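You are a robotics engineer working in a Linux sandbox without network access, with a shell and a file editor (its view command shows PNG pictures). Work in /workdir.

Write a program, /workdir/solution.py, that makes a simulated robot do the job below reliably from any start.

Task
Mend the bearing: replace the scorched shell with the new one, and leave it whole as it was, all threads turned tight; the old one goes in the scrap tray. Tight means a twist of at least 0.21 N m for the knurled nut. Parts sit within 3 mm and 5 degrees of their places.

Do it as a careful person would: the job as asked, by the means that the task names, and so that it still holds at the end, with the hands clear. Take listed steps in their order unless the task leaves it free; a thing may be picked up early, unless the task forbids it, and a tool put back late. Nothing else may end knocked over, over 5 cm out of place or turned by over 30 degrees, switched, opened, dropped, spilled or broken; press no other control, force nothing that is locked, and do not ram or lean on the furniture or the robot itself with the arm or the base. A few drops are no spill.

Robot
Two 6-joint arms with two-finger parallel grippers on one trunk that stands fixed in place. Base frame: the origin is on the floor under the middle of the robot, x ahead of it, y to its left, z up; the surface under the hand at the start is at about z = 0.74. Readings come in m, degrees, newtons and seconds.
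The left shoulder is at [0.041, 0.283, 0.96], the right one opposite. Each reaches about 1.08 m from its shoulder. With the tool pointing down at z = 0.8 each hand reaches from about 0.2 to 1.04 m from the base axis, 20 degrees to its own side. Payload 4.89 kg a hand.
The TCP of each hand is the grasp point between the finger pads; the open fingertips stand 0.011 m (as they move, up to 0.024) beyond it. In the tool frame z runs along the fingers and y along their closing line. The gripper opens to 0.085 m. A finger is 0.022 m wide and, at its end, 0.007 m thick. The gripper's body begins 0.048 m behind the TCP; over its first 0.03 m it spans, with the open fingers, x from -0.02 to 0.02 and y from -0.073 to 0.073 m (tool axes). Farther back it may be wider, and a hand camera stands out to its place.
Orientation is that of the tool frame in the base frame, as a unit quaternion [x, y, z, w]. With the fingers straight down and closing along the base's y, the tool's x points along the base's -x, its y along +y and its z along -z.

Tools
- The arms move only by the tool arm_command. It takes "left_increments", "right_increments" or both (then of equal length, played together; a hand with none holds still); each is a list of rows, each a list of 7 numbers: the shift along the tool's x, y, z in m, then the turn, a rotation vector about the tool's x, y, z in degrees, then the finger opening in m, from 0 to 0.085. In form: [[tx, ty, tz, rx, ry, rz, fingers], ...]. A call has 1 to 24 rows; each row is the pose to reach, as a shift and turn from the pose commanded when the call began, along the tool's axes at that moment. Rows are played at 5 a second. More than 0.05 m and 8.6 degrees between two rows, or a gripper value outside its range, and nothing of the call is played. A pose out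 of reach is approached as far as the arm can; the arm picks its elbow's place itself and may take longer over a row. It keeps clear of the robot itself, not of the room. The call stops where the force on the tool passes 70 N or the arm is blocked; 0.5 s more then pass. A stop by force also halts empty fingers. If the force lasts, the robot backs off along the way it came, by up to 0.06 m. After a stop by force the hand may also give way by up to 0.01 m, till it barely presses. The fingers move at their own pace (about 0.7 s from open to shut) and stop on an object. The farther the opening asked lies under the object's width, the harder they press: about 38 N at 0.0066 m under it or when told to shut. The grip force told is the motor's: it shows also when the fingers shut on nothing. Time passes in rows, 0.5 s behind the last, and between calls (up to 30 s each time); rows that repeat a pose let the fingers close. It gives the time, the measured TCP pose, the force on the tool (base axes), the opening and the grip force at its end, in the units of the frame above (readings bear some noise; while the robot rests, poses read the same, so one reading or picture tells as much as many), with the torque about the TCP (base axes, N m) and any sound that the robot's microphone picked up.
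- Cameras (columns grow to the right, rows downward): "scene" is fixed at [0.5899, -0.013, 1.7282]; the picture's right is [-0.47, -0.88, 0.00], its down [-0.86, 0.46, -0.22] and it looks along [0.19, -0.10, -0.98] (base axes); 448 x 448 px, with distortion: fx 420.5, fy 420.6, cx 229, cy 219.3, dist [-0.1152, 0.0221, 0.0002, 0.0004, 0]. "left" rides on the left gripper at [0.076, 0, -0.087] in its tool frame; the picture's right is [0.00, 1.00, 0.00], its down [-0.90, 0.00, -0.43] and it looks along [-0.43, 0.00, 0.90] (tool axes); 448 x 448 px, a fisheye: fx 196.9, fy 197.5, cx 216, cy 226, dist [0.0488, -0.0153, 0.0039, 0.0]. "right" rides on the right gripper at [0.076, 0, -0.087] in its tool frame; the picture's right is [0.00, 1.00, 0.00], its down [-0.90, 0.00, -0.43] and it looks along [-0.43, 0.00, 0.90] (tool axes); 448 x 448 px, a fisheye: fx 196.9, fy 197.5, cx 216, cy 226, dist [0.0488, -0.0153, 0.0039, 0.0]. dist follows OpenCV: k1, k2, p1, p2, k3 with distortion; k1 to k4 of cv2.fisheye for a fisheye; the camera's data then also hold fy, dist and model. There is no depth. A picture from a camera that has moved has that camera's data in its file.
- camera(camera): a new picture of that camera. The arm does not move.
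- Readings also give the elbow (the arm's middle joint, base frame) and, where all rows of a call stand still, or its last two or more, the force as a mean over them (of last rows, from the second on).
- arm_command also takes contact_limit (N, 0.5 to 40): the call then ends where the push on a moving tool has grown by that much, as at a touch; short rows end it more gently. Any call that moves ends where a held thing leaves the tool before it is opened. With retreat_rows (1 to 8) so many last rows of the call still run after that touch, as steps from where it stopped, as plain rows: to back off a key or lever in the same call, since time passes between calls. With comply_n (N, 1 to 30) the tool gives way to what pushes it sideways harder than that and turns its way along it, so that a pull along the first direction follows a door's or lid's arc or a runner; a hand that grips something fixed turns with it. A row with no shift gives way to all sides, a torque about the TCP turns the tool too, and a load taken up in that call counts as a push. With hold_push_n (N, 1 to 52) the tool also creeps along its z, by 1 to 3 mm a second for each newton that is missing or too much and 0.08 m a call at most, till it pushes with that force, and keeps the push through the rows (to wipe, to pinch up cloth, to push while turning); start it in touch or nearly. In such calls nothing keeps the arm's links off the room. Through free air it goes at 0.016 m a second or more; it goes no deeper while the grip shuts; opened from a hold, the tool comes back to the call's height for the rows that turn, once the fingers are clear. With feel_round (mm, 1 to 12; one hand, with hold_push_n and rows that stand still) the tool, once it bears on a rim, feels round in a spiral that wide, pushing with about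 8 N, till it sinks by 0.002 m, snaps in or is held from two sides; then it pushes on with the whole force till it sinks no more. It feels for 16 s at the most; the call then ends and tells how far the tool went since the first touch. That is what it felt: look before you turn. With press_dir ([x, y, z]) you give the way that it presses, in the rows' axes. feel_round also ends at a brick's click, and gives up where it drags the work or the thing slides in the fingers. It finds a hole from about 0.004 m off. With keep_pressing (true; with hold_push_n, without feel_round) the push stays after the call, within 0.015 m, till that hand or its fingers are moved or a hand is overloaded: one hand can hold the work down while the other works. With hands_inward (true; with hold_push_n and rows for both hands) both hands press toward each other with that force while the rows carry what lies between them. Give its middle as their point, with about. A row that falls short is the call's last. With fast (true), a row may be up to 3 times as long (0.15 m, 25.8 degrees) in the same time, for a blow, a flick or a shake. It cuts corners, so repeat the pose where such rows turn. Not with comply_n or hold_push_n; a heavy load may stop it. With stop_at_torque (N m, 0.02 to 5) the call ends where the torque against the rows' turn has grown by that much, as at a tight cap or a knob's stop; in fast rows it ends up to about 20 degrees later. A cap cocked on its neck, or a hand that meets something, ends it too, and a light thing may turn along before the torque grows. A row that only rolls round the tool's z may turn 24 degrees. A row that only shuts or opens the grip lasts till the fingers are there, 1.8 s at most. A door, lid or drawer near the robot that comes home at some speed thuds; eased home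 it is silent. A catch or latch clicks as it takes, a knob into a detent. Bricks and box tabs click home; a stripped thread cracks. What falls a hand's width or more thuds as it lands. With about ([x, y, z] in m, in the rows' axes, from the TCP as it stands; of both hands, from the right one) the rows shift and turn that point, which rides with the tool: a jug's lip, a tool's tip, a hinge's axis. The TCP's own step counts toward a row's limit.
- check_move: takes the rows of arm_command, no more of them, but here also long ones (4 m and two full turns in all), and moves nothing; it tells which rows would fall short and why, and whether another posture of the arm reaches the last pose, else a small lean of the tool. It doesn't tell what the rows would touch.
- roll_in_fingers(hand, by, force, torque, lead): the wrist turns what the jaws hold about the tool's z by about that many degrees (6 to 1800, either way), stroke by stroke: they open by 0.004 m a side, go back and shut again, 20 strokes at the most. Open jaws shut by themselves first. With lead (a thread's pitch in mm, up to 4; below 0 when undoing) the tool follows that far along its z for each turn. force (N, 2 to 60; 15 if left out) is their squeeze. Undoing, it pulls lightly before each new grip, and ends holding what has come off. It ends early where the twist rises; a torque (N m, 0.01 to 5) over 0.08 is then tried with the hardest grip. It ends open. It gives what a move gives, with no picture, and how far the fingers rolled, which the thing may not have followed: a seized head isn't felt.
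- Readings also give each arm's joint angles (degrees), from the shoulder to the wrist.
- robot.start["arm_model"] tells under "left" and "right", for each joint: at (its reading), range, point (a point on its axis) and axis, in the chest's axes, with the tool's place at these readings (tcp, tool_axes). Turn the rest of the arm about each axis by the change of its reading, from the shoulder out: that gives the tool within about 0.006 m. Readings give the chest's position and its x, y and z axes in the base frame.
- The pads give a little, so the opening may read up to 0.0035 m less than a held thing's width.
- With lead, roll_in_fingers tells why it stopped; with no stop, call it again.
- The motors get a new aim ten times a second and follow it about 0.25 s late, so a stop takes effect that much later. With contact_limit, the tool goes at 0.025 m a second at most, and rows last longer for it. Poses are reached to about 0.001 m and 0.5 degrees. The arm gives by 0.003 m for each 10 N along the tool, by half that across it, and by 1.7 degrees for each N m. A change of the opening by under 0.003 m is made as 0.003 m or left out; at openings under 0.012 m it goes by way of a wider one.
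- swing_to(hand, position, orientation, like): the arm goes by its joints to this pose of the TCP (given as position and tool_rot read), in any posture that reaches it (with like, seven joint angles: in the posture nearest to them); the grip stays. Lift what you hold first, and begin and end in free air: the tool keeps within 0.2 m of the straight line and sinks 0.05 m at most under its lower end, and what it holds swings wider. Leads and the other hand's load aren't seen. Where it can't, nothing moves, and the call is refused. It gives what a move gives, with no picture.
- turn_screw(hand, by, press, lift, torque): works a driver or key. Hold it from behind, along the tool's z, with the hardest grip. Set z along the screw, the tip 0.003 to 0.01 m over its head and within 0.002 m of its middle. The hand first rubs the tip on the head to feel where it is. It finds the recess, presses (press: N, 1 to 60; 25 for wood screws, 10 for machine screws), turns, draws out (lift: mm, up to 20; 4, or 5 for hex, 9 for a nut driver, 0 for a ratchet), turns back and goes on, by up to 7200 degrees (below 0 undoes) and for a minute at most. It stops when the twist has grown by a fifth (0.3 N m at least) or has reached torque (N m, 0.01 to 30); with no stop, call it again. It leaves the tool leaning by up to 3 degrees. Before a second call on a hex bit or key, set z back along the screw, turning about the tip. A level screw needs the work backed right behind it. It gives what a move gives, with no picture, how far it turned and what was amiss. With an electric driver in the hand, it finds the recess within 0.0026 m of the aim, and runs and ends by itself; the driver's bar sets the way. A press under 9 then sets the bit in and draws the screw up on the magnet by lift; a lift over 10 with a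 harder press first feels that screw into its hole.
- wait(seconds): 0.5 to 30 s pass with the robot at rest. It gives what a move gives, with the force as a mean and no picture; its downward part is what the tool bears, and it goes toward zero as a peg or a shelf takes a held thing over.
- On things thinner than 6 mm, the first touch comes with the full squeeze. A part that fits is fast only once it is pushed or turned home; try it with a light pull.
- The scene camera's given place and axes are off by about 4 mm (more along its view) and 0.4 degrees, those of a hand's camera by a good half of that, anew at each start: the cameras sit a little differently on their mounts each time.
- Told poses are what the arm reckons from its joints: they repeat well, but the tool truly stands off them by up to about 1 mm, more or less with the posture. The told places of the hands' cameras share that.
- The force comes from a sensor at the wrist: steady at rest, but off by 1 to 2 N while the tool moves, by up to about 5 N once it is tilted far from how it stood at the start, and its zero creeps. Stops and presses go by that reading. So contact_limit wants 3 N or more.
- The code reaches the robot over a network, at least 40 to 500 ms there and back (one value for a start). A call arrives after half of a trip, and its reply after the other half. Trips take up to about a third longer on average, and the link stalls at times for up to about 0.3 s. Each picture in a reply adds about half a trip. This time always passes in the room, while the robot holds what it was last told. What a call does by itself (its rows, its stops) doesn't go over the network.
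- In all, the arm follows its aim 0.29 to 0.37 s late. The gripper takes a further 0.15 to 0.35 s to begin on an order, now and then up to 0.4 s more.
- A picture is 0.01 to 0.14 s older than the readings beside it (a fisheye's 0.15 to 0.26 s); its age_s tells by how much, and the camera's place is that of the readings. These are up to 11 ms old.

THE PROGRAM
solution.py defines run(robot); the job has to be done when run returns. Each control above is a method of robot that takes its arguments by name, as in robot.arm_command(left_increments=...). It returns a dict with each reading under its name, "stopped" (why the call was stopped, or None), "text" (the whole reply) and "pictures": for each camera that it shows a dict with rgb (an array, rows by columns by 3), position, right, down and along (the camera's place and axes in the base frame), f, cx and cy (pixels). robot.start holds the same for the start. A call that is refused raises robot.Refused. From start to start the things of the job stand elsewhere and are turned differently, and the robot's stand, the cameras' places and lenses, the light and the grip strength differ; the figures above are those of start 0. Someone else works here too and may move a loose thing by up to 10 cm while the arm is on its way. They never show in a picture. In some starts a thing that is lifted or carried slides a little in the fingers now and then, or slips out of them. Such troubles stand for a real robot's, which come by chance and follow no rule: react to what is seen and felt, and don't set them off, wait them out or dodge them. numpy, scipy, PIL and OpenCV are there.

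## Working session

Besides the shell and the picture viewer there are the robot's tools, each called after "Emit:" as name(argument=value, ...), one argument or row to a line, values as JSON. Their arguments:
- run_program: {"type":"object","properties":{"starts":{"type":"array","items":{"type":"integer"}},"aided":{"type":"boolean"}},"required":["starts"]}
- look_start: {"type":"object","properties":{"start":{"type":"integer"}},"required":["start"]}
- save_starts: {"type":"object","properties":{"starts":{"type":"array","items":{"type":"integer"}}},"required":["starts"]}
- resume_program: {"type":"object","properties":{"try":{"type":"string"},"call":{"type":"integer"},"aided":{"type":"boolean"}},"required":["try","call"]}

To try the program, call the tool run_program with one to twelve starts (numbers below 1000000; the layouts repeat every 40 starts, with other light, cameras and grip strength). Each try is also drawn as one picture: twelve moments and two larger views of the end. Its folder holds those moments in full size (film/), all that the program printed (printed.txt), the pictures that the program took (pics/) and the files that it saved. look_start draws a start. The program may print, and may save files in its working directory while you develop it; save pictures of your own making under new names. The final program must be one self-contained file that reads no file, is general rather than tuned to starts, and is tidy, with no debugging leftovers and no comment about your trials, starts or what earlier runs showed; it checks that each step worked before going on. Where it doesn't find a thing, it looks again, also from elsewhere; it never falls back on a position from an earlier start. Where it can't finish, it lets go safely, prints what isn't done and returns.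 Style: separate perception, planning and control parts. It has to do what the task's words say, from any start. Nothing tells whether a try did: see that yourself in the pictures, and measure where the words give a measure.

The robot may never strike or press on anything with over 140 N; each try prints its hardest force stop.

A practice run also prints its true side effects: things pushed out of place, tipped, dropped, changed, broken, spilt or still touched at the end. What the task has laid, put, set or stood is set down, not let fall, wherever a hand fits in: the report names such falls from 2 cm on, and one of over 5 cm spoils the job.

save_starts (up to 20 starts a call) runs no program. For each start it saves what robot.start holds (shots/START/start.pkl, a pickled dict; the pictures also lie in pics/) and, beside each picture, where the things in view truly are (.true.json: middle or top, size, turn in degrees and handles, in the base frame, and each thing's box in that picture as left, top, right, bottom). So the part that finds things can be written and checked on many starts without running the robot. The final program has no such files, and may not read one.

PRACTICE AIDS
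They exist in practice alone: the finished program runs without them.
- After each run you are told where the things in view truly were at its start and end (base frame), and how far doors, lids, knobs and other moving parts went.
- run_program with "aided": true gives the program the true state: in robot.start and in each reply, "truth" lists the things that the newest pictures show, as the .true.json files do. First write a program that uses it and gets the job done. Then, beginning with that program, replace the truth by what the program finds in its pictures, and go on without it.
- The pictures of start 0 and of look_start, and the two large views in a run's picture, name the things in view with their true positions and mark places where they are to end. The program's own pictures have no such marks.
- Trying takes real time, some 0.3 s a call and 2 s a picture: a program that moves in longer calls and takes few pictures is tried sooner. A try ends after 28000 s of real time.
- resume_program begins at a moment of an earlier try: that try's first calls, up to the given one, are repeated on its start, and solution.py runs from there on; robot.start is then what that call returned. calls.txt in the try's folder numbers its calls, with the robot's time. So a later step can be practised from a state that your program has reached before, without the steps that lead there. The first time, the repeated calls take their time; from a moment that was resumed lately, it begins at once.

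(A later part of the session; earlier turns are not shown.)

```bash
cd /workdir; wc -l src/*; cut -c1-200 runs/010_start2/printed.txt | grep -v "n14 \|n13 " | head -150
```

```text
   16 src/00_head.py
  240 src/10_geom.py
  101 src/20_models.py
   96 src/25_kinds.py
  259 src/30_fit.py
  201 src/35_find.py
  241 src/40_plan.py
  289 src/50_control.py
  364 src/60_job.py
 1807 total
    #1 1.6 l n1 [563.3 251.0 1102.6] h0.0 l0.0 j6 4 F[0.0, -0.1, -0.1] Mz0.00 w85.2 g0   
    #2 3.2 l n4 [550.0 381.1 1100.0] h0.0 l0.2 j6 -11 F[0.5, -0.4, 0.2] Mz0.00 w85.2 g0   
    #3 4.2 r n1 [622.1 -289.3 1109.6] h-0.1 l0.0 j6 -0 F[0.0, 0.0, 0.0] Mz-0.02 w85.2 g0   
    #4 5.5 r n3 [550.4 -380.1 1100.2] h-0.1 l0.3 j6 -11 F[-0.2, 0.2, 0.4] Mz0.02 w85.2 g0   
  view 0 (#5) scene
  survey bearing [606.4 16.2 786.0] h0.0 l0.0; scrap tray [420.2 -14.0 740.0] h0.0 l0.0; parts board [772.7 -22.3 740.0] h0.0 l0.0; new shell [560.2 -48.9 740.0] h165.0 l0.0 (0.1s)
    #6 8.8 l n10 [640.7 -3.9 1062.9] h-29.9 l0.2 j6 -5 F[0.1, -0.1, -0.2] Mz0.00 w85.2 g0   
    #7 10.6 l n5 [641.0 -3.8 877.1] h-29.9 l0.3 j6 -4 F[0.7, -0.5, -0.5] Mz0.01 w85.2 g0   
  view 1 (#9) left
  sighting bearing 0.27 [607.5 15.8 786.0] h-0.4 l0.0 mid [607.5  15.8 786.5] ['[0.61, 0.01, 0.808] y0 t0'] (0.2s)
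    #10 15.4 l n12 [627.6 50.8 876.5] h59.9 l0.2 j6 82 F[0.4, -0.4, 0.2] Mz0.01 w85.2 g0   
  view 2 (#12) left
  sighting bearing 0.63 [610.2 10.6 786.0] h0.1 l0.0 mid [610.2  10.6 786.5] ['[0.61, 0.01, 0.808] y0 t0'] (0.2s)
    #13 19.0 l n6 [610.3 10.5 881.0] h105.2 l0.2 j6 131 F[0.0, 0.3, 0.1] Mz-0.01 w85.2 g0   
  view 3 (#15) left
    #16 23.5 l n12 [610.3 10.7 881.0] h15.2 l0.3 j6 40 F[0.3, 0.3, 0.2] Mz-0.01 w85.2 g0   
  view 4 (#18) left
    #19 28.0 l n12 [610.1 10.6 881.0] h-74.8 l0.1 j6 -49 F[0.6, 0.2, 0.0] Mz0.00 w85.2 g0   
  view 5 (#21) left
    #22 32.5 l n12 [610.1 10.4 881.0] h-164.9 l0.1 j6 -140 F[0.5, -0.2, -0.8] Mz0.02 w85.2 g0   
  view 6 (#24) left
  joint fit 0.68
    #25 35.2 l n2 [567.7 11.1 874.0] h-164.8 l0.2 j6 -138 F[0.8, 0.4, 0.0] Mz0.02 w0.0 g15   
    #26 38.7 l n19 [567.8 11.2 856.6] h-164.8 l0.1 j6 -138 F[0.1, -0.9, 0.8] Mz0.01 w0.0 g37 {'contact': 4.0} stopped in row 14 (left hand): CONTACT; the commanded  
    #28 41.1 l n3 [567.7 11.3 901.3] h-164.8 l0.1 j6 -138 F[0.2, -0.3, -0.5] Mz0.00 w0.0 g37   
  joint fit 0.68
  bearing left [609.7 10.9 785.8] h0.0 l0.1 mount [ 0.99  0.32 -3.52 -0.19  0.09  0.02] (1.0s)
Done: find and measure the bearing.
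    #29 43.0 l n2 [567.7 11.2 887.7] h179.8 l0.1 j6 -153 F[0.2, 0.3, 0.2] Mz0.01 w41.3 g0   
    #30 45.7 l n10 [567.6 10.8 843.3] h179.8 l0.1 j6 -153 F[0.0, 0.2, 0.6] Mz0.01 w41.3 g0 {'contact': 5.0}  
    #31 46.9 l n1 [567.6 10.8 843.3] h179.8 l0.0 j6 -153 F[0.0, 0.1, 0.8] Mz0.01 w36.4 g0   
    #32 47.9 l n1 [567.6 10.8 843.3] h168.2 l0.1 j6 -165 F[-0.3, 0.0, 0.4] Mz0.01 w36.4 g0   
    #33 49.2 l n1 [567.4 9.9 843.4] h168.1 l0.1 j6 -165 F[-0.1, -3.1, 0.0] Mz-0.01 w27.1 g46   
    #34 51.4 l n7 [567.4 9.7 843.5] h-172.0 l0.2 j6 -145 F[-0.1, -4.5, 1.1] Mz-0.01 w27.1 g47   
    #35 53.4 l n1 [567.4 9.7 843.4] h-172.0 l0.2 j6 -145 F[0.4, 0.0, 0.0] Mz-0.02 w27.1 g21   
    #37 58.2 l n1 [568.0 11.3 843.8] h138.1 l0.1 j6 165 F[0.4, -0.1, -0.2] Mz0.01 w36.4 g0   
    #39 63.2 l n1 [567.6 10.1 844.2] h168.1 l0.3 j6 -165 F[-0.6, -3.8, -0.3] Mz0.03 w27.1 g18   
    #41 68.1 l n1 [567.2 11.0 845.2] h137.9 l0.1 j6 165 F[-0.1, 0.4, -0.2] Mz0.00 w36.4 g0   
    #43 72.8 l n1 [567.3 10.3 845.4] h168.2 l0.3 j6 -165 F[-0.5, -4.4, -0.3] Mz0.01 w27.1 g18   
    #45 77.6 l n1 [568.2 11.1 846.5] h137.9 l0.0 j6 165 F[0.3, 0.0, 0.0] Mz0.01 w36.4 g0   
    #47 82.5 l n1 [567.7 10.0 846.2] h167.8 l0.2 j6 -165 F[1.5, -2.6, -0.1] Mz0.00 w27.1 g18   
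    #49 87.4 l n1 [567.4 11.0 847.1] h138.2 l0.3 j6 165 F[0.0, 0.1, -0.3] Mz0.00 w36.4 g0   
    #51 92.5 l n1 [567.5 10.1 847.6] h168.3 l0.3 j6 -165 F[-1.0, -4.3, -0.2] Mz0.00 w27.1 g18   
    #53 97.9 l n1 [567.4 10.3 848.8] h138.1 l0.2 j6 165 F[0.4, -0.1, -0.1] Mz0.00 w36.4 g0   
    #55 102.8 l n1 [567.5 10.0 849.2] h167.4 l0.1 j6 -166 F[-0.6, -3.3, 1.1] Mz0.03 w27.1 g19   
    #57 108.2 l n1 [567.4 10.1 850.3] h138.2 l0.2 j6 165 F[0.6, 0.1, -0.1] Mz0.00 w36.4 g0   
    #59 113.8 l n1 [567.6 10.1 849.6] h167.9 l0.3 j6 -165 F[0.0, -3.8, -0.1] Mz0.03 w26.8 g18   
    #61 119.1 l n5 [567.5 10.7 857.5] h137.8 l0.1 j6 165 F[0.2, 0.1, -1.0] Mz-0.01 w27.1 g18 {'contact': 4.0}  
    #62 120.5 l n1 [567.5 10.8 857.3] h137.8 l0.1 j6 165 F[0.2, 0.2, -1.1] Mz-0.01 w26.8 g45   
    #63 122.5 l n6 [567.3 10.9 907.2] h137.8 l0.3 j6 165 F[0.4, -0.6, -1.2] Mz-0.01 w26.8 g45   
    #64 125.1 l n5 [700.3 101.0 877.9] h149.9 l0.3 j6 166 F[0.4, -0.3, -0.8] Mz0.00 w26.8 g45   
    #65 126.2 l n2 [699.2 101.3 812.2] h149.9 l0.2 j6 166 F[0.5, -0.2, -0.3] Mz0.01 w26.8 g45   
    #66 130.5 l n21 [699.5 101.4 766.9] h149.9 l0.2 j6 166 F[0.0, 0.1, 0.9] Mz0.02 w26.8 g45 {'contact': 5.0} stopped in row 18 (left hand): CONTACT; the commanded  
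    #67 131.8 l n1 [699.5 101.4 766.9] h149.9 l0.2 j6 166 F[-0.1, 0.2, 0.5] Mz0.01 w41.3 g0   
    #68 133.2 l n3 [699.8 101.4 811.4] h149.9 l0.2 j6 166 F[0.7, -0.4, -0.3] Mz0.00 w41.3 g0   
Done: unscrew the first nut.
    #69 134.7 l n2 [699.2 101.4 876.6] h149.9 l0.2 j6 166 F[0.1, 0.0, -0.3] Mz-0.01 w41.3 g0   
    #70 136.1 l n3 [652.0 10.2 887.7] h135.3 l0.4 j6 159 F[0.9, -0.3, 0.4] Mz0.01 w41.3 g0   
    #71 138.6 l n9 [651.8 10.5 842.3] h134.8 l0.3 j6 159 F[0.5, -0.4, 0.6] Mz0.02 w41.3 g0 {'contact': 5.0}  
    #72 140.0 l n1 [651.7 10.5 842.3] h134.8 l0.3 j6 159 F[0.4, -0.1, 0.4] Mz0.02 w36.0 g0   
    #74 144.9 l n1 [651.4 10.0 842.5] h170.9 l0.0 j6 -165 F[0.1, -2.1, -0.3] Mz-0.03 w27.6 g47   
    #75 147.1 l n7 [651.5 9.9 842.4] h-169.1 l0.2 j6 -145 F[-0.2, -4.9, 0.0] Mz-0.02 w27.6 g47   
    #76 149.1 l n1 [651.5 9.8 842.3] h-169.1 l0.1 j6 -145 F[0.1, 0.0, 0.1] Mz-0.01 w27.6 g20   
    #78 153.9 l n1 [651.5 10.7 842.9] h141.3 l0.2 j6 165 F[0.4, 0.1, 0.0] Mz0.01 w36.4 g0   
    #80 159.0 l n1 [651.7 10.0 843.9] h170.7 l0.3 j6 -165 F[1.9, -3.4, -0.4] Mz0.02 w27.1 g22   
    #82 163.9 l n1 [651.4 10.9 845.1] h141.4 l0.1 j6 165 F[0.1, 0.1, -0.5] Mz0.01 w36.4 g0   
    #84 168.7 l n1 [651.6 9.9 844.7] h171.1 l0.0 j6 -165 F[-0.3, -3.6, -0.5] Mz0.01 w27.1 g18   
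    #86 173.6 l n1 [651.6 10.0 845.7] h141.1 l0.3 j6 165 F[0.5, 0.4, 0.0] Mz0.01 w36.4 g0   
    #88 178.5 l n1 [651.9 9.7 846.1] h171.1 l0.0 j6 -165 F[-0.1, -3.5, -0.4] Mz0.01 w27.1 g18   
    #90 183.4 l n1 [651.2 10.7 847.1] h141.0 l0.2 j6 165 F[0.4, -0.1, -0.5] Mz0.01 w36.4 g0   
    #92 188.4 l n1 [651.6 9.9 846.6] h171.1 l0.2 j6 -165 F[-0.3, -4.6, 0.1] Mz0.01 w27.1 g18   
    #94 193.4 l n1 [651.4 10.9 847.8] h141.2 l0.1 j6 165 F[0.5, -1.0, -0.8] Mz0.01 w36.4 g0   
    #96 198.3 l n1 [651.9 10.0 847.9] h171.1 l0.1 j6 -165 F[2.3, -3.3, 0.2] Mz0.01 w27.1 g22   
    #98 203.2 l n1 [651.4 11.0 849.1] h141.1 l0.3 j6 165 F[-0.2, 0.1, -0.2] Mz0.01 w36.4 g0   
    #100 208.1 l n1 [651.5 9.8 849.4] h170.8 l0.1 j6 -165 F[0.0, -3.8, 0.4] Mz0.05 w27.1 g18   
    #102 213.5 l n5 [651.8 10.4 857.2] h141.1 l0.0 j6 165 F[0.4, -0.2, -0.6] Mz0.01 w27.1 g17 {'contact': 4.0}  
    #103 214.7 l n1 [651.8 10.4 857.0] h141.1 l0.0 j6 165 F[0.4, -0.3, -0.9] Mz0.01 w27.1 g45   
    #104 216.6 l n6 [651.4 10.6 907.0] h141.1 l0.0 j6 165 F[0.4, -0.4, -0.7] Mz0.01 w27.1 g45   
    #105 219.4 l n3 [669.5 -94.6 873.4] h135.1 l0.0 j6 166 F[0.3, 0.5, -1.1] Mz0.01 w27.1 g45   
    #106 220.6 l n2 [669.7 -93.8 811.4] h135.2 l0.1 j6 166 F[-0.2, -0.2, -0.5] Mz0.02 w27.1 g45   
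    #107 224.8 l n20 [670.4 -94.2 766.5] h135.2 l0.1 j6 166 F[0.2, -0.2, 0.9] Mz0.01 w27.1 g45 {'contact': 5.0} stopped in row 18 (left hand): CONTACT; the commanded  
    #108 226.1 l n1 [670.4 -94.2 766.6] h135.2 l0.1 j6 166 F[0.3, 0.0, 0.4] Mz0.01 w41.3 g0   
    #109 227.5 l n3 [670.0 -94.1 811.6] h135.2 l0.2 j6 166 F[0.4, 0.1, -0.8] Mz0.00 w41.3 g0   
Done: unscrew the second nut.
    #110 228.7 l n2 [670.0 -94.1 874.3] h135.2 l0.2 j6 166 F[-0.2, -0.2, -0.6] Mz-0.01 w41.3 g0   
    #111 230.7 l n6 [610.2 11.1 886.2] h89.8 l0.5 j6 115 F[0.4, -0.2, -0.1] Mz0.01 w26.0 g0   
    #112 233.2 l n9 [610.1 11.1 841.5] h89.9 l0.2 j6 115 F[0.5, 0.1, 0.5] Mz0.01 w26.0 g0 {'contact': 5.0}  
    #113 235.0 l n1 [610.0 11.0 841.3] h89.9 l0.2 j6 115 F[-0.3, 0.2, 1.3] Mz0.00 w12.7 g37   
    #114 237.0 l n6 [609.7 11.6 890.9] h89.9 l0.4 j6 115 F[0.2, 0.1, -5.3] Mz0.01 w12.7 g38   
    #115 238.4 l n1 [609.8 11.3 901.9] h89.9 l0.2 j6 115 F[0.4, -0.1, -5.4] Mz0.01 w12.7 g38   
    #116 240.4 l n6 [805.1 100.6 901.3] h119.8 l0.1 j6 134 F[0.5, 0.3, -5.4] Mz0.02 w12.7 g37   
    #117 241.5 l n2 [804.5 100.4 840.7] h119.8 l0.1 j6 134 F[0.0, -0.5, -5.4] Mz0.01 w12.7 g38   
    #118 245.9 l n21 [805.3 100.9 795.2] h119.8 l0.1 j6 134 F[0.6, 0.1, -4.3] Mz0.01 w12.7 g37 {'contact': 5.0} stopped in row 19 (left hand): CONTACT; the commanded  
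    #119 247.3 l n1 [805.2 100.9 795.3] h119.8 l0.1 j6 134 F[0.3, -0.1, -0.2] Mz0.01 w26.4 g0   
    #120 248.8 l n4 [805.1 100.5 840.5] h119.8 l0.1 j6 134 F[0.2, -0.4, -0.4] Mz0.01 w26.4 g0   
Done: take the cap off.
    #121 249.8 l n1 [805.0 100.9 870.0] h119.8 l0.1 j6 134 F[0.2, -0.3, -0.4] Mz0.02 w26.4 g0   
    #122 253.6 l n15 [609.8 10.1 872.7] h0.3 l0.4 j6 26 F[0.3, 0.1, -0.2] Mz0.01 w58.3 g0   
    #123 256.4 l n10 [609.5 10.6 827.0] h-0.1 l0.2 j6 25 F[0.9, -0.4, 0.3] Mz0.01 w58.3 g0 {'contact': 5.0}  
    #124 258.6 l n1 [609.5 10.5 827.3] h-0.2 l0.2 j6 25 F[0.9, -0.4, 0.6] Mz0.01 w44.4 g46   
    #125 260.6 l n6 [609.5 10.5 877.4] h-0.2 l0.2 j6 25 F[0.4, -0.2, -2.6] Mz0.02 w44.4 g47   
    #126 261.6 l n1 [609.8 10.9 887.0] h-0.2 l0.2 j6 25 F[0.4, -0.1, -2.2] Mz0.01 w44.4 g46   
    #127 263.2 l n4 [460.3 -14.2 888.9] h0.5 l0.3 j6 34 F[0.2, -0.1, -2.0] Mz0.01 w44.4 g46   
    #128 264.1 l n1 [460.4 -14.7 870.6] h-0.2 l0.2 j6 34 F[0.3, -0.1, -2.0] Mz0.03 w44.4 g46   
  view 7 (#130) left
  sighting scrap tray 0.58 [424.8 -18.7 739.8] h0.1 l0.0 mid [424.8 -18.7 755.8] ['[0.425, -0.02, 0.756] y0 t0'] (0.1s)
    #131 267.0 l n2 [425.2 -19.0 833.4] h0.3 l0.2 j6 37 F[1.0, 0.0, -2.3] Mz0.04 w44.4 g46   
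    #132 268.0 l n1 [425.1 -19.2 830.8] h0.5 l0.2 j6 37 F[0.5, 0.0, -1.3] Mz0.03 w44.4 g46   
    #133 272.3 l n21 [425.0 -19.2 785.4] h0.5 l0.2 j6 37 F[0.0, -0.2, -1.1] Mz0.02 w44.4 g47 {'contact': 5.0} stopped in row 19 (left hand): CONTACT; the commanded  
    #134 273.7 l n1 [425.0 -19.1 785.5] h0.5 l0.3 j6 37 F[-0.1, -0.2, 0.2] Mz0.03 w58.3 g0   
    #135 275.0 l n3 [425.3 -19.2 830.2] h0.5 l0.1 j6 37 F[0.8, -0.2, -0.6] Mz0.01 w58.3 g0   
    #136 276.9 l n2 [464.8 -18.7 869.5] h-0.1 l0.2 j6 34 F[-0.3, 0.0, -0.8] Mz0.00 w85.2 g0   
  view 8 (#138) left
  sighting scorched shell 0.59 [425.3 -17.8 744.6] h-179.8 l0.1 mid [425.4 -17.8 758.9] ['[0.426, -0.019, 0.758] y0 t0'] (7.4s)
    #139 288.9 l n12 [425.1 -58.3 870.0] h-90.2 l0.2 j6 -50 F[0.9, 0.0, 0.1] Mz0.02 w85.2 g0   
  view 9 (#141) left
  sighting scorched shell 0.76 [425.5 -18.9 739.8] h0.6 l0.0 mid [425.5 -18.9 754.1] ['[0.426, -0.019, 0.758] y0 t0'] (0.6s)
    #142 291.9 l n1 [424.5 -58.9 870.2] h-90.0 l0.2 j6 -50 F[0.7, 0.2, -0.3] Mz0.03 w85.2 g0   
  view 10 (#144) left
  sighting scrap tray 0.63 [425.0 -19.1 739.8] h0.0 l0.0 mid [425.  -19.1 755.8] ['[0.425, -0.02, 0.756] y0 t0'] (0.2s)
Done: put the scorched shell in the scrap tray.
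    #145 295.1 l n4 [560.2 -89.3 869.8] h-90.2 l0.5 j6 -56 F[0.5, -0.3, -0.9] Mz0.00 w85.2 g0   
  view 11 (#147) left
  sighting new shell 0.85 [564.9 -51.0 739.8] h88.3 l0.0 mid [564.9 -51.  754.1] ['[0.565, -0.052, 0.754] y-92 t0'] (0.6s)
  transfer left new shell None (0.0s)
  transfer left new shell cost 1.1 w45 take [564.5 -65.3 778.9] h-91.7 l15.0 put [519.7 85.9 739.8] h30.0 l0.0 (4.5s)
    #148 302.9 l n2 [563.7 -77.6 850.0] h-92.0 l14.9 j6 -53 F[0.4, 0.1, 0.3] Mz0.04 w85.2 g0   
    #149 304.5 l n1 [564.2 -76.6 821.8] h-91.5 l15.0 j6 -53 F[0.5, 0.4, 0.7] Mz0.04 w58.3 g0   
    #150 307.1 l n9 [564.5 -65.2 778.9] h-91.5 l15.0 j6 -54 F[0.5, 0.0, 0.3] Mz0.05 w58.3 g0 {'contact': 5.0}  
    #151 309.3 l n1 [564.6 -65.2 779.0] h-91.5 l15.0 j6 -54 F[0.4, -0.1, 0.4] Mz0.03 w44.4 g46   
    #152 311.3 l n6 [564.5 -65.2 829.0] h-91.7 l15.0 j6 -54 F[0.2, 0.0, -2.5] Mz0.01 w44.4 g46   
    #153 312.4 l n2 [564.4 -65.5 885.1] h-91.6 l15.0 j6 -54 F[0.0, 0.9, -1.8] Mz0.02 w44.4 g46   
    #154 314.8 l n8 [506.9 78.3 885.3] h-149.8 l14.9 j6 -122 F[0.4, 0.0, -1.0] Mz0.02 w44.4 g46   
    #155 316.1 l n2 [507.5 78.9 823.5] h-150.1 l15.0 j6 -122 F[0.5, 0.1, -1.0] Mz0.02 w44.4 g46   
    #156 320.2 l n20 [507.6 78.6 779.2] h-150.2 l15.1 j6 -122 F[0.2, -0.1, -0.8] Mz0.03 w44.4 g46 {'contact': 5.0} stopped in row 17 (left hand): CONTACT; the commanded  
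    #157 321.5 l n1 [507.7 78.6 779.4] h-150.2 l15.1 j6 -122 F[0.2, 0.0, 1.1] Mz0.03 w58.0 g0   
    #158 322.9 l n3 [497.2 72.8 822.7] h-150.2 l15.1 j6 -121 F[0.3, -0.1, 0.6] Mz0.02 w58.0 g0   
    #159 323.9 l n1 [497.2 72.9 846.9] h-150.2 l15.1 j6 -121 F[0.0, 0.3, 0.9] Mz0.01 w58.0 g0   
    #160 325.8 l n2 [485.1 66.1 870.1] h-149.9 l0.0 j6 -124 F[0.4, -0.1, -0.3] Mz0.02 w85.2 g0   
  view 12 (#162) left
  sighting new shell 0.87 [518.6 85.9 739.8] h29.5 l0.0 mid [518.6  85.9 754.1] ['[0.519, 0.085, 0.755] y-150 t0'] (0.3s)
  transfer left new shell cost 0.6 w45 take [518.6 85.9 781.4] h-150.5 l0.0 put [609.7 10.9 785.8] h0.0 l0.1 (0.1s)
    #163 328.6 l n2 [518.2 85.9 853.9] h-150.5 l0.0 j6 -128 F[0.5, -0.3, 0.0] Mz0.02 w85.2 g0   
    #164 330.3 l n1 [518.8 85.9 826.6] h-150.5 l0.0 j6 -128 F[0.1, -0.1, 0.1] Mz0.03 w58.0 g0   
    #165 333.1 l n10 [519.2 85.8 781.5] h-150.5 l0.0 j6 -128 F[0.7, -0.3, 0.2] Mz0.03 w58.0 g0 {'contact': 5.0}  
    #166 335.1 l n1 [519.2 85.9 781.5] h-150.5 l0.1 j6 -128 F[0.6, 0.1, 0.3] Mz0.04 w44.4 g47   
    #167 337.0 l n6 [518.6 86.1 831.0] h-150.5 l0.0 j6 -128 F[0.2, -0.1, -2.5] Mz0.01 w44.4 g46   
    #168 338.2 l n2 [518.3 86.1 887.8] h-150.5 l0.0 j6 -128 F[0.6, -0.2, -2.6] Mz0.01 w44.4 g47   
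    #169 339.8 l n4 [609.3 10.2 887.5] h180.0 l0.3 j6 -154 F[-0.1, 0.2, -2.1] Mz-0.01 w44.4 g47   
    #170 340.8 l n1 [610.2 10.4 859.4] h180.0 l0.3 j6 -154 F[0.3, 0.1, -1.8] Mz0.02 w44.4 g46   
```

View /workdir/runs/010_start2/film.png

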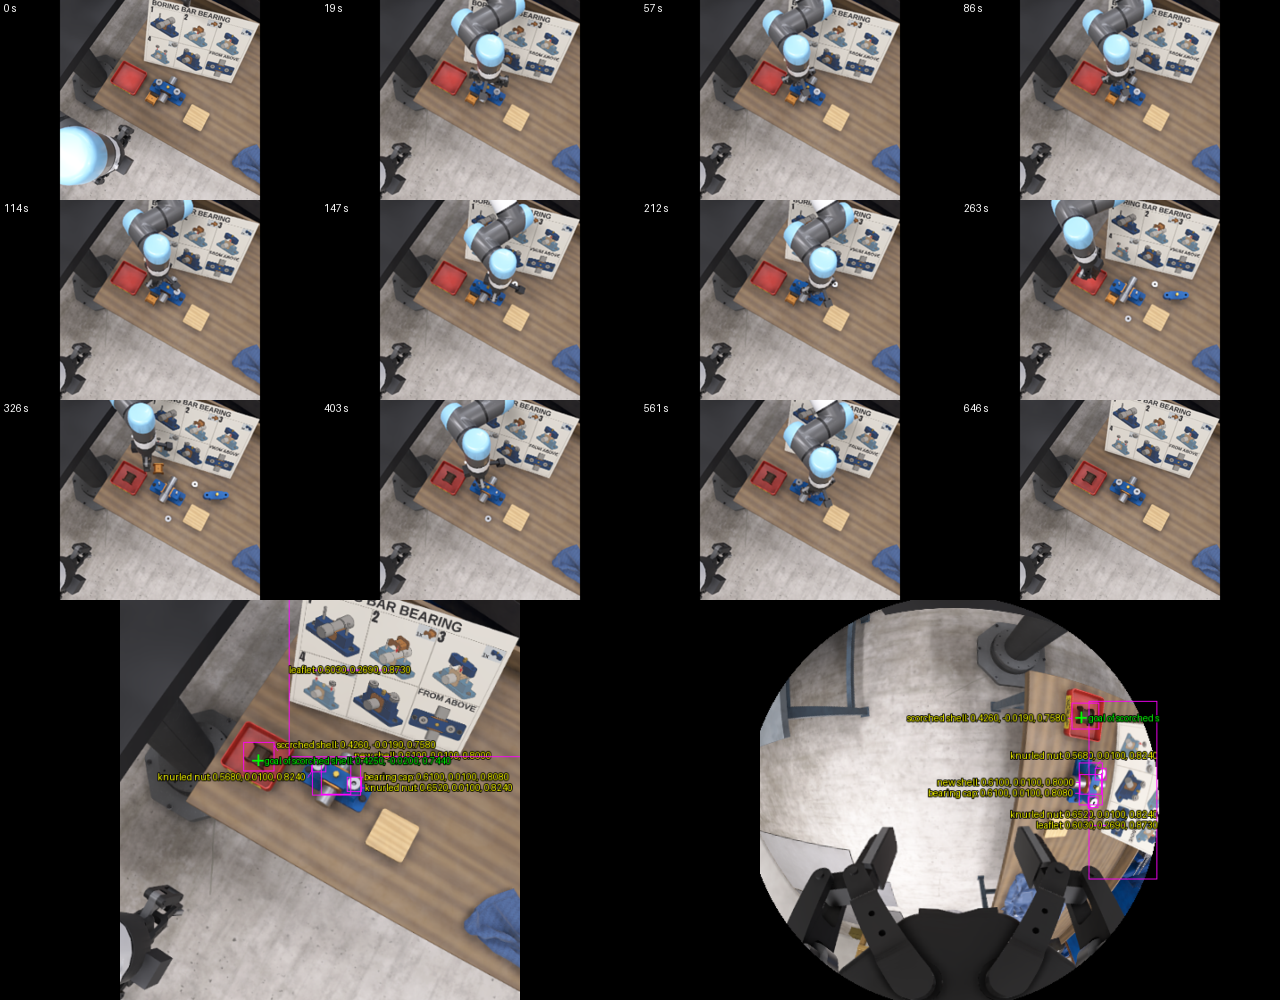

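```bash
cd /workdir && wc -l src/*.py && cat dev/mk.sh && cat src/00_head.py src/10_geom.py src/20_models.py
```

```text
   16 src/00_head.py
  240 src/10_geom.py
  101 src/20_models.py
   96 src/25_kinds.py
  259 src/30_fit.py
  201 src/35_find.py
  241 src/40_plan.py
  289 src/50_control.py
  364 src/60_job.py
 1807 total
#!/bin/bash
cd /workdir
if [ "$1" = clean ]; then cat src/*.py > solution.py; else cat src/*.py dev/trace.py $1 > solution.py; fi
python3 -c "import time;t=time.time();import solution;print('import %.1fs'%(time.time()-t))"; python3 -m pyflakes solution.py 2>/dev/null | head; wc -l solution.py
"""Mend a split bearing: nuts off, cap off, swap the upper shell, cap on, nuts on and tight.

Lengths are in metres and angles in degrees unless a name says otherwise. A pose is a 4 x 4 matrix.
The file has five parts: geometry, part models, perception, planning and control; the job follows them.
"""
from collections import namedtuple
from itertools import islice, product

import cv2
import numpy as np
from scipy import ndimage
from scipy.spatial import ConvexHull
from scipy.spatial.transform import Rotation

MM = 0.001


# ======================================================================================================
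# Geometry
# ======================================================================================================

def pose(position=(0, 0, 0), rotation=None):
    result = np.eye(4)
    result[:3, 3] = position
    if rotation is not None:
        result[:3, :3] = rotation
    return result


def shift(x=0.0, y=0.0, z=0.0):
    return pose((x, y, z))


def turn(axis, degrees):
    """A turn about 'x', 'y', 'z' or about a vector."""
    vector = np.eye(3)['xyz'.index(axis)] if isinstance(axis, str) else unit(axis)
    return pose(rotation=Rotation.from_rotvec(vector * np.radians(degrees)).as_matrix())


def small_motion(step):
    """The pose for three shifts (m) followed by a rotation vector (rad)."""
    return pose(step[:3], Rotation.from_rotvec(step[3:]).as_matrix())


def motion_of(frame):
    """The inverse of small_motion."""
    return np.r_[frame[:3, 3], Rotation.from_matrix(frame[:3, :3]).as_rotvec()]


def inverse(frame):
    return pose(-frame[:3, :3].T @ frame[:3, 3], frame[:3, :3].T)


def carry(frame, points):
    return np.asarray(points, float) @ frame[:3, :3].T + frame[:3, 3]


def unit(vector):
    vector = np.asarray(vector, float)
    return vector / np.maximum(np.linalg.norm(vector, axis=-1, keepdims=True), 1e-12)


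def wrap(degrees, period=360.0):
    return (degrees + period / 2) % period - period / 2


def heading(frame):
    """The direction of a frame's x axis, seen from above."""
    return np.degrees(np.arctan2(frame[1, 0], frame[0, 0]))


def lean(frame):
    """The angle between a frame's z axis and straight up."""
    return np.degrees(np.arccos(np.clip(frame[2, 2], -1, 1)))


def angle_between(first, second):
    return np.degrees(np.linalg.norm(motion_of(inverse(first) @ second)[3:]))


def roll_between(first, second):
    """The part of the turn from one pose to another that goes round their own z."""
    change = first[..., :3, :3].swapaxes(-1, -2) @ second[..., :3, :3]
    return np.degrees(np.arctan2(change[..., 1, 0] - change[..., 0, 1], change[..., 0, 0] + change[..., 1, 1]))


def distance(first, second):
    return np.linalg.norm(first[:3, 3] - second[:3, 3])


def lifted(frame, height):
    return shift(z=height) @ frame


def at_height(frame, height):
    return lifted(frame, height - frame[2, 3])


def distances_to_line(points, start, end):
    """How far points lie from the line between two others, seen from above."""
    offsets, line = points[:, :2] - start[:2], end[:2] - start[:2]
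    shares = np.clip(offsets @ line / max(line @ line, 1e-12), 0, 1)
    return np.linalg.norm(offsets - shares[:, None] * line, axis=1)


def box_clearance(boxes, points):
    """The least distance from any of the boxes (n x 3 x 2) to any of the points; below zero inside a box."""
    beyond = np.maximum(boxes[:, :, 0] - points[:, None], points[:, None] - boxes[:, :, 1])
    distances = np.linalg.norm(np.maximum(beyond, 0), axis=2) + np.minimum(beyond.max(2, initial=-1), 0)
    return distances.min(initial=1.0)


def convex_hull(points):
    return points[ConvexHull(points).vertices]


def circle(radius, centre=(0, 0), start=0, end=360, sides=24):
    """Corners of a round outline or of an arc of it, anticlockwise if end > start."""
    whole = abs(end - start) == 360
    count = sides if whole else max(2, round(sides * abs(end - start) / 360)) + 1
    angles = np.radians(np.linspace(start, end, count, endpoint=not whole))
    return [(centre[0] + radius * np.cos(a), centre[1] + radius * np.sin(a)) for a in angles]


def rounded_box(half_x, half_y, radius=0.0):
    if not radius:
        return [(half_x, half_y), (-half_x, half_y), (-half_x, -half_y), (half_x, -half_y)]
    signs = ((1, 1), (-1, 1), (-1, -1), (1, -1))
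    return [corner for k, (sx, sy) in enumerate(signs)
            for corner in circle(radius, (sx * (half_x - radius), sy * (half_y - radius)), 90 * k, 90 * k + 90, 16)]


class Prism:
    """An outline (mm; anticlockwise, holes clockwise) drawn out along z, or an x-z outline along y."""

    def __init__(self, loops, low, high, colour, along='z'):
        self.loops = [np.array(loop, float) * MM for loop in loops]
        self.colour = colour
        self.axes = np.eye(3) if along == 'z' else np.array([[1.0, 0, 0], [0, 0, -1], [0, 1, 0]])
        self.low, self.high = (low * MM, high * MM) if along == 'z' else (-high * MM, -low * MM)
        self.starts = np.vstack(self.loops)
        self.sides = np.vstack([np.roll(loop, -1, 0) - loop for loop in self.loops])
        box_low, box_high = np.r_[self.starts.min(0), self.low], np.r_[self.starts.max(0), self.high]
        self.middle, self.radius = (box_low + box_high) / 2, np.linalg.norm(box_high - box_low) / 2
        self.corners = np.array([(*(start + share * side), level) for start, side in zip(self.starts, self.sides)
                                 for share in (0, 0.5) for level in (self.low, self.high)]) @ self.axes.T

    def _in_outline(self, points):
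        rise = points[:, 1, None] - self.starts[:, 1]
        crosses = (rise >= 0) != (rise >= self.sides[:, 1])
        slope = self.sides[:, 0] / np.where(np.abs(self.sides[:, 1]) < 1e-12, 1e-12, self.sides[:, 1])
        return (crosses & (points[:, 0, None] < self.starts[:, 0] + rise * slope)).sum(1) % 2 == 1

    def contains(self, points):
        local = points @ self.axes
        inside = (local[:, 2] > self.low) & (local[:, 2] < self.high)
        inside[inside] = self._in_outline(local[inside])
        return inside

    def first_hit(self, eye, directions):
        """How far each unit ray from the eye goes before it meets the prism."""
        eye, directions = eye @ self.axes, directions @ self.axes
        result = np.full(len(directions), np.inf)
        near = np.linalg.norm(np.cross(directions, self.middle - eye), axis=1) < self.radius
        rays = directions[near]
        reach = np.full(len(rays), np.inf)
        with np.errstate(divide='ignore', invalid='ignore'):
            for level in (self.low, self.high):
                t = np.nan_to_num((level - eye[2]) / rays[:, 2], nan=-1, posinf=-1, neginf=-1)
                reach = np.where((t > 0) & self._in_outline(eye[:2] + t[:, None] * rays[:, :2]),
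                                 np.minimum(reach, t), reach)
            offset = self.starts - eye[:2]
            cross = rays[:, 0, None] * self.sides[:, 1] - rays[:, 1, None] * self.sides[:, 0]
            t = (offset[:, 0] * self.sides[:, 1] - offset[:, 1] * self.sides[:, 0]) / cross
            share = (offset[:, 0] * rays[:, 1, None] - offset[:, 1] * rays[:, 0, None]) / cross
            level = eye[2] + t * rays[:, 2, None]
            wall = (t > 0) & (share >= 0) & (share <= 1) & (level > self.low) & (level < self.high)
        result[near] = np.minimum(reach, np.where(wall, t, np.inf).min(1, initial=np.inf))
        return result

    def edges(self, spacing):
        """Rows of: a point on an edge, its direction, the two faces' normals, and whether it is a crease."""
        rows, up = [], np.array([0, 0, 1.0])
        for loop in self.loops:
            sides = np.c_[np.roll(loop, -1, 0) - loop, np.zeros(len(loop))]
            normals = np.cross(unit(sides), up)
            for k, (corner, side, normal) in enumerate(zip(loop, sides, normals)):
                for share in _spread(np.linalg.norm(side), spacing):
                    for level, face in ((self.low, -up), (self.high, up)):
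                        rows.append([np.r_[corner, level] + share * side, unit(side), normal, face, [1, 0, 0]])
                crease = normal @ normals[k - 1] < 0.85
                for share in _spread(self.high - self.low, spacing):
                    point = np.r_[corner, self.low + share * (self.high - self.low)]
                    rows.append([point, up, normal, normals[k - 1], [crease, 0, 0]])
        rows = np.array(rows, float)
        return np.c_[(rows[:, :4] @ self.axes.T).reshape(-1, 12), rows[:, 4, 0]]

    def surface(self, spacing):
        """Rows of: a point on the surface and its normal."""
        low, high = self.starts.min(0), self.starts.max(0)
        grid = np.array([(low[0] + a * (high[0] - low[0]), low[1] + b * (high[1] - low[1]))
                         for a in _spread(high[0] - low[0], spacing) for b in _spread(high[1] - low[1], spacing)])
        rows = [[(*point, level), (0, 0, face)] for point in grid[self._in_outline(grid)]
                for level, face in ((self.low, -1), (self.high, 1))]
        lengths = np.linalg.norm(self.sides, axis=1)
        ends = np.cumsum(lengths)
        for way in _spread(ends[-1], spacing) * ends[-1]:
            k = np.searchsorted(ends, way)
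            side = self.sides[k] / lengths[k]
            point = self.starts[k] + side * (way - ends[k] + lengths[k])
            rows += [[(*point, self.low + share * (self.high - self.low)), (side[1], -side[0], 0)]
                     for share in _spread(self.high - self.low, spacing)]
        return (np.array(rows, float) @ self.axes.T).reshape(-1, 6)


def _spread(length, spacing):
    count = max(1, round(length / spacing))
    return (np.arange(count) + 0.5) / count


class Shape:
    """A rigid thing made of prisms, with sample points on its edges and on its faces."""

    def __init__(self, prisms, spacing=2 * MM):
        self.prisms = prisms
        edges = np.vstack([prism.edges(spacing) for prism in prisms])
        self.edges = edges[self._stands_out(edges)]
        faces = [prism.surface(2 * spacing) for prism in prisms]
        colours = np.concatenate([[prism.colour] * len(rows) for prism, rows in zip(prisms, faces)])
        faces = np.vstack(faces)
        outside = ~self.contains(faces[:, :3] + 0.2 * MM * faces[:, 3:])
        self.points, self.normals, self.colours = faces[outside, :3], faces[outside, 3:], colours[outside]
        self.outline = self.edges[:, :3]
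        self.hull = convex_hull(self.outline)
        self.middle = (self.outline.min(0) + self.outline.max(0)) / 2
        self.radius = np.linalg.norm(self.outline - self.middle, axis=1).max()

    def _stands_out(self, edges):
        """Leaves out edges that are buried in the shape or lie in one of its flat faces."""
        first = edges[:, 6:9]
        second = np.cross(edges[:, 3:6], first)
        angles = np.radians(np.arange(12) * 30 + 14)
        filled = sum(self.contains(edges[:, :3] + 0.3 * MM * (np.cos(a) * first + np.sin(a) * second)).astype(int)
                     for a in angles)
        return (filled < 12) & ((filled != 6) | (edges[:, 12] == 0))

    def contains(self, points):
        return np.any([prism.contains(points) for prism in self.prisms], axis=0)

    def first_hit(self, place, eye, directions):
        local_eye, local_directions = carry(inverse(place), eye), directions @ place[:3, :3]
        return np.min([prism.first_hit(local_eye, local_directions) for prism in self.prisms], axis=0)

    def lowest(self, place):
        return carry(place, self.hull)[:, 2].min()



# ======================================================================================================
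# Models of the gripper and the parts (mm; the bearing's frame lies in the middle of the shaft, with
# x along the cap, y along the shaft and z up; every loose part has its origin in the middle of its foot)
# ======================================================================================================

NOMINAL_TABLE = 0.74
SHAFT_HEIGHT = 46 * MM
STUD_OFFSET = 42 * MM
STUD_TOP = 40.3 * MM
CAP_TOP = 30 * MM
THREAD_START = 37.5 * MM
THREAD_PITCH = 1.25 * MM
NUT_HEIGHT = 17 * MM
TRAY_FLOOR = 4 * MM
FULL_OPENING = 0.085
DOWN = pose(rotation=np.diag([-1.0, 1.0, -1.0]))


def tip_reach(opening):
    """How far the fingertips stand beyond the TCP at this opening."""
    return float(np.interp(opening, [0.0, 0.028, 0.035, 0.045, 0.060, 0.085],
                           [0.0238, 0.0234, 0.0230, 0.0217, 0.0189, 0.0107]))


class Gripper:
    """The room that the gripper takes between two openings, as boxes in the tool frame."""

    def __init__(self, narrowest, widest=None):
        widest = narrowest if widest is None else widest
        inner, outer = narrowest / 2 / MM, widest / 2 / MM
        tip, base = tip_reach(narrowest) / MM, tip_reach(widest) / MM
        finger = [(-11, 11, inner, outer + 7.5, base - 8, tip), (-11.5, 11.5, inner, outer + 15, base - 34, tip - 7),
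                  (-19, 19, inner, outer + 29, base - 58, tip - 34)]
        body = [(-20, 20, -min(73, outer + 52), min(73, outer + 52), -95, -48), (-45, 45, -45, 45, -240, -82),
                (-68, -40, -22, 22, -145, -82), (40, 106, -22, 22, -130, -76)]
        mirrored = [(x0, x1, -y1, -y0, z0, z1) for x0, x1, y0, y1, z0, z1 in finger]
        self.boxes = np.array(finger + mirrored + body).reshape(-1, 3, 2) * MM
        self.corners = np.array([corner for box in self.boxes for corner in product(*box)])

    def clearance(self, tool, points):
        """The least distance from the gripper to any of the points; below zero if one lies inside it."""
        return box_clearance(self.boxes, carry(inverse(tool), points))

    def first_hit(self, place, eye, directions):
        """As for a shape, for rays from the hand's own camera, whose box is the last one."""
        eye, directions = carry(inverse(place), eye), directions @ place[:3, :3]
        spans = (self.boxes[:-1] - eye[:, None]) / np.where(directions == 0, 1e-12, directions)[:, None, :, None]
        enter, leave = spans.min(3).max(2), spans.max(3).min(2)
        return np.where((enter < leave) & (enter > 0), enter, np.inf).min(1)


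def arch(half, top, chamfer):
    return [(half, 0), (half, top - chamfer), (half - chamfer, top), (chamfer - half, top),
            (-half, top - chamfer), (-half, 0)]


def hole(radius, centre=(0, 0)):
    return circle(radius, centre, 360, 0, 12)


def shell_prisms(colour, way_up=1):
    def section(outline):
        return [[(way_up * x, way_up * z) for x, z in outline + circle(15.2, start=180, end=0)]]

    flange = section(arch(24.8, 28.5, 6.8))
    return [Prism(flange, 18.9, 22.3, colour, 'y'), Prism(flange, -22.3, -18.9, colour, 'y'),
            Prism(section(arch(20, 20.8, 7.9)), -18.9, 18.9, colour, 'y')]


def housing_prisms():
    prisms = [Prism([rounded_box(80, 30, 8.5)], -46, -34, 'blue'), Prism([rounded_box(55.7, 17.9)], -34, 0, 'blue'),
              Prism([circle(15.2, sides=32)], -24.5, 24.5, 'steel', 'y'), *shell_prisms('bronze', -1)[:2]]
    for side in (-1, 1):
        prisms += [Prism([circle(18, sides=32)], *sorted((side * 24.5, side * 60.6)), 'steel', 'y'),
                   Prism([circle(8.4, (side * 68.7, 0), sides=12)], -34, -30, 'dark'),
                   Prism([circle(3.65, (side * 42, 0), sides=12)], 0, 38.1, 'steel'),
                   Prism([circle(2.9, (side * 42, 0), sides=12)], 38.1, 40.3, 'steel')]
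    return prisms


def cap_prisms():
    bridge = [(28.8, 0), (28.8, 30), (-28.8, 30), (-28.8, 0)] + arch(20.6, 21.6, 8.5)[::-1]
    wing = [(28.8, 13.8), (28.8, -13.8)] + circle(13.8, (42, 0), -90, 90), hole(4.8, (42, 0))
    return [Prism([bridge], -17.4, 17.4, 'blue', 'y'), Prism([circle(5.8, sides=12)], 30, 45, 'brass'),
            *(Prism([[(side * x, side * y) for x, y in loop] for loop in wing], 0, 30, 'blue') for side in (-1, 1))]


def nut_prisms(x=0, foot=0):
    return [Prism([circle(radius, (x, 0), sides=sides), hole(4.7, (x, 0))], foot + low, foot + high, 'steel')
            for radius, sides, low, high in ((8.7, 24, 0, 5), (13.75, 32, 5, 17))]


def tray_prisms():
    outline = rounded_box(65, 60, 10)
    return [Prism([outline], 0, 4, 'red'), Prism([outline, rounded_box(62, 57, 7)[::-1]], 4, 32, 'red')]


def board_prisms():
    return [Prism([rounded_box(45, 45, 5)], 0, 14, 'wood')]
```

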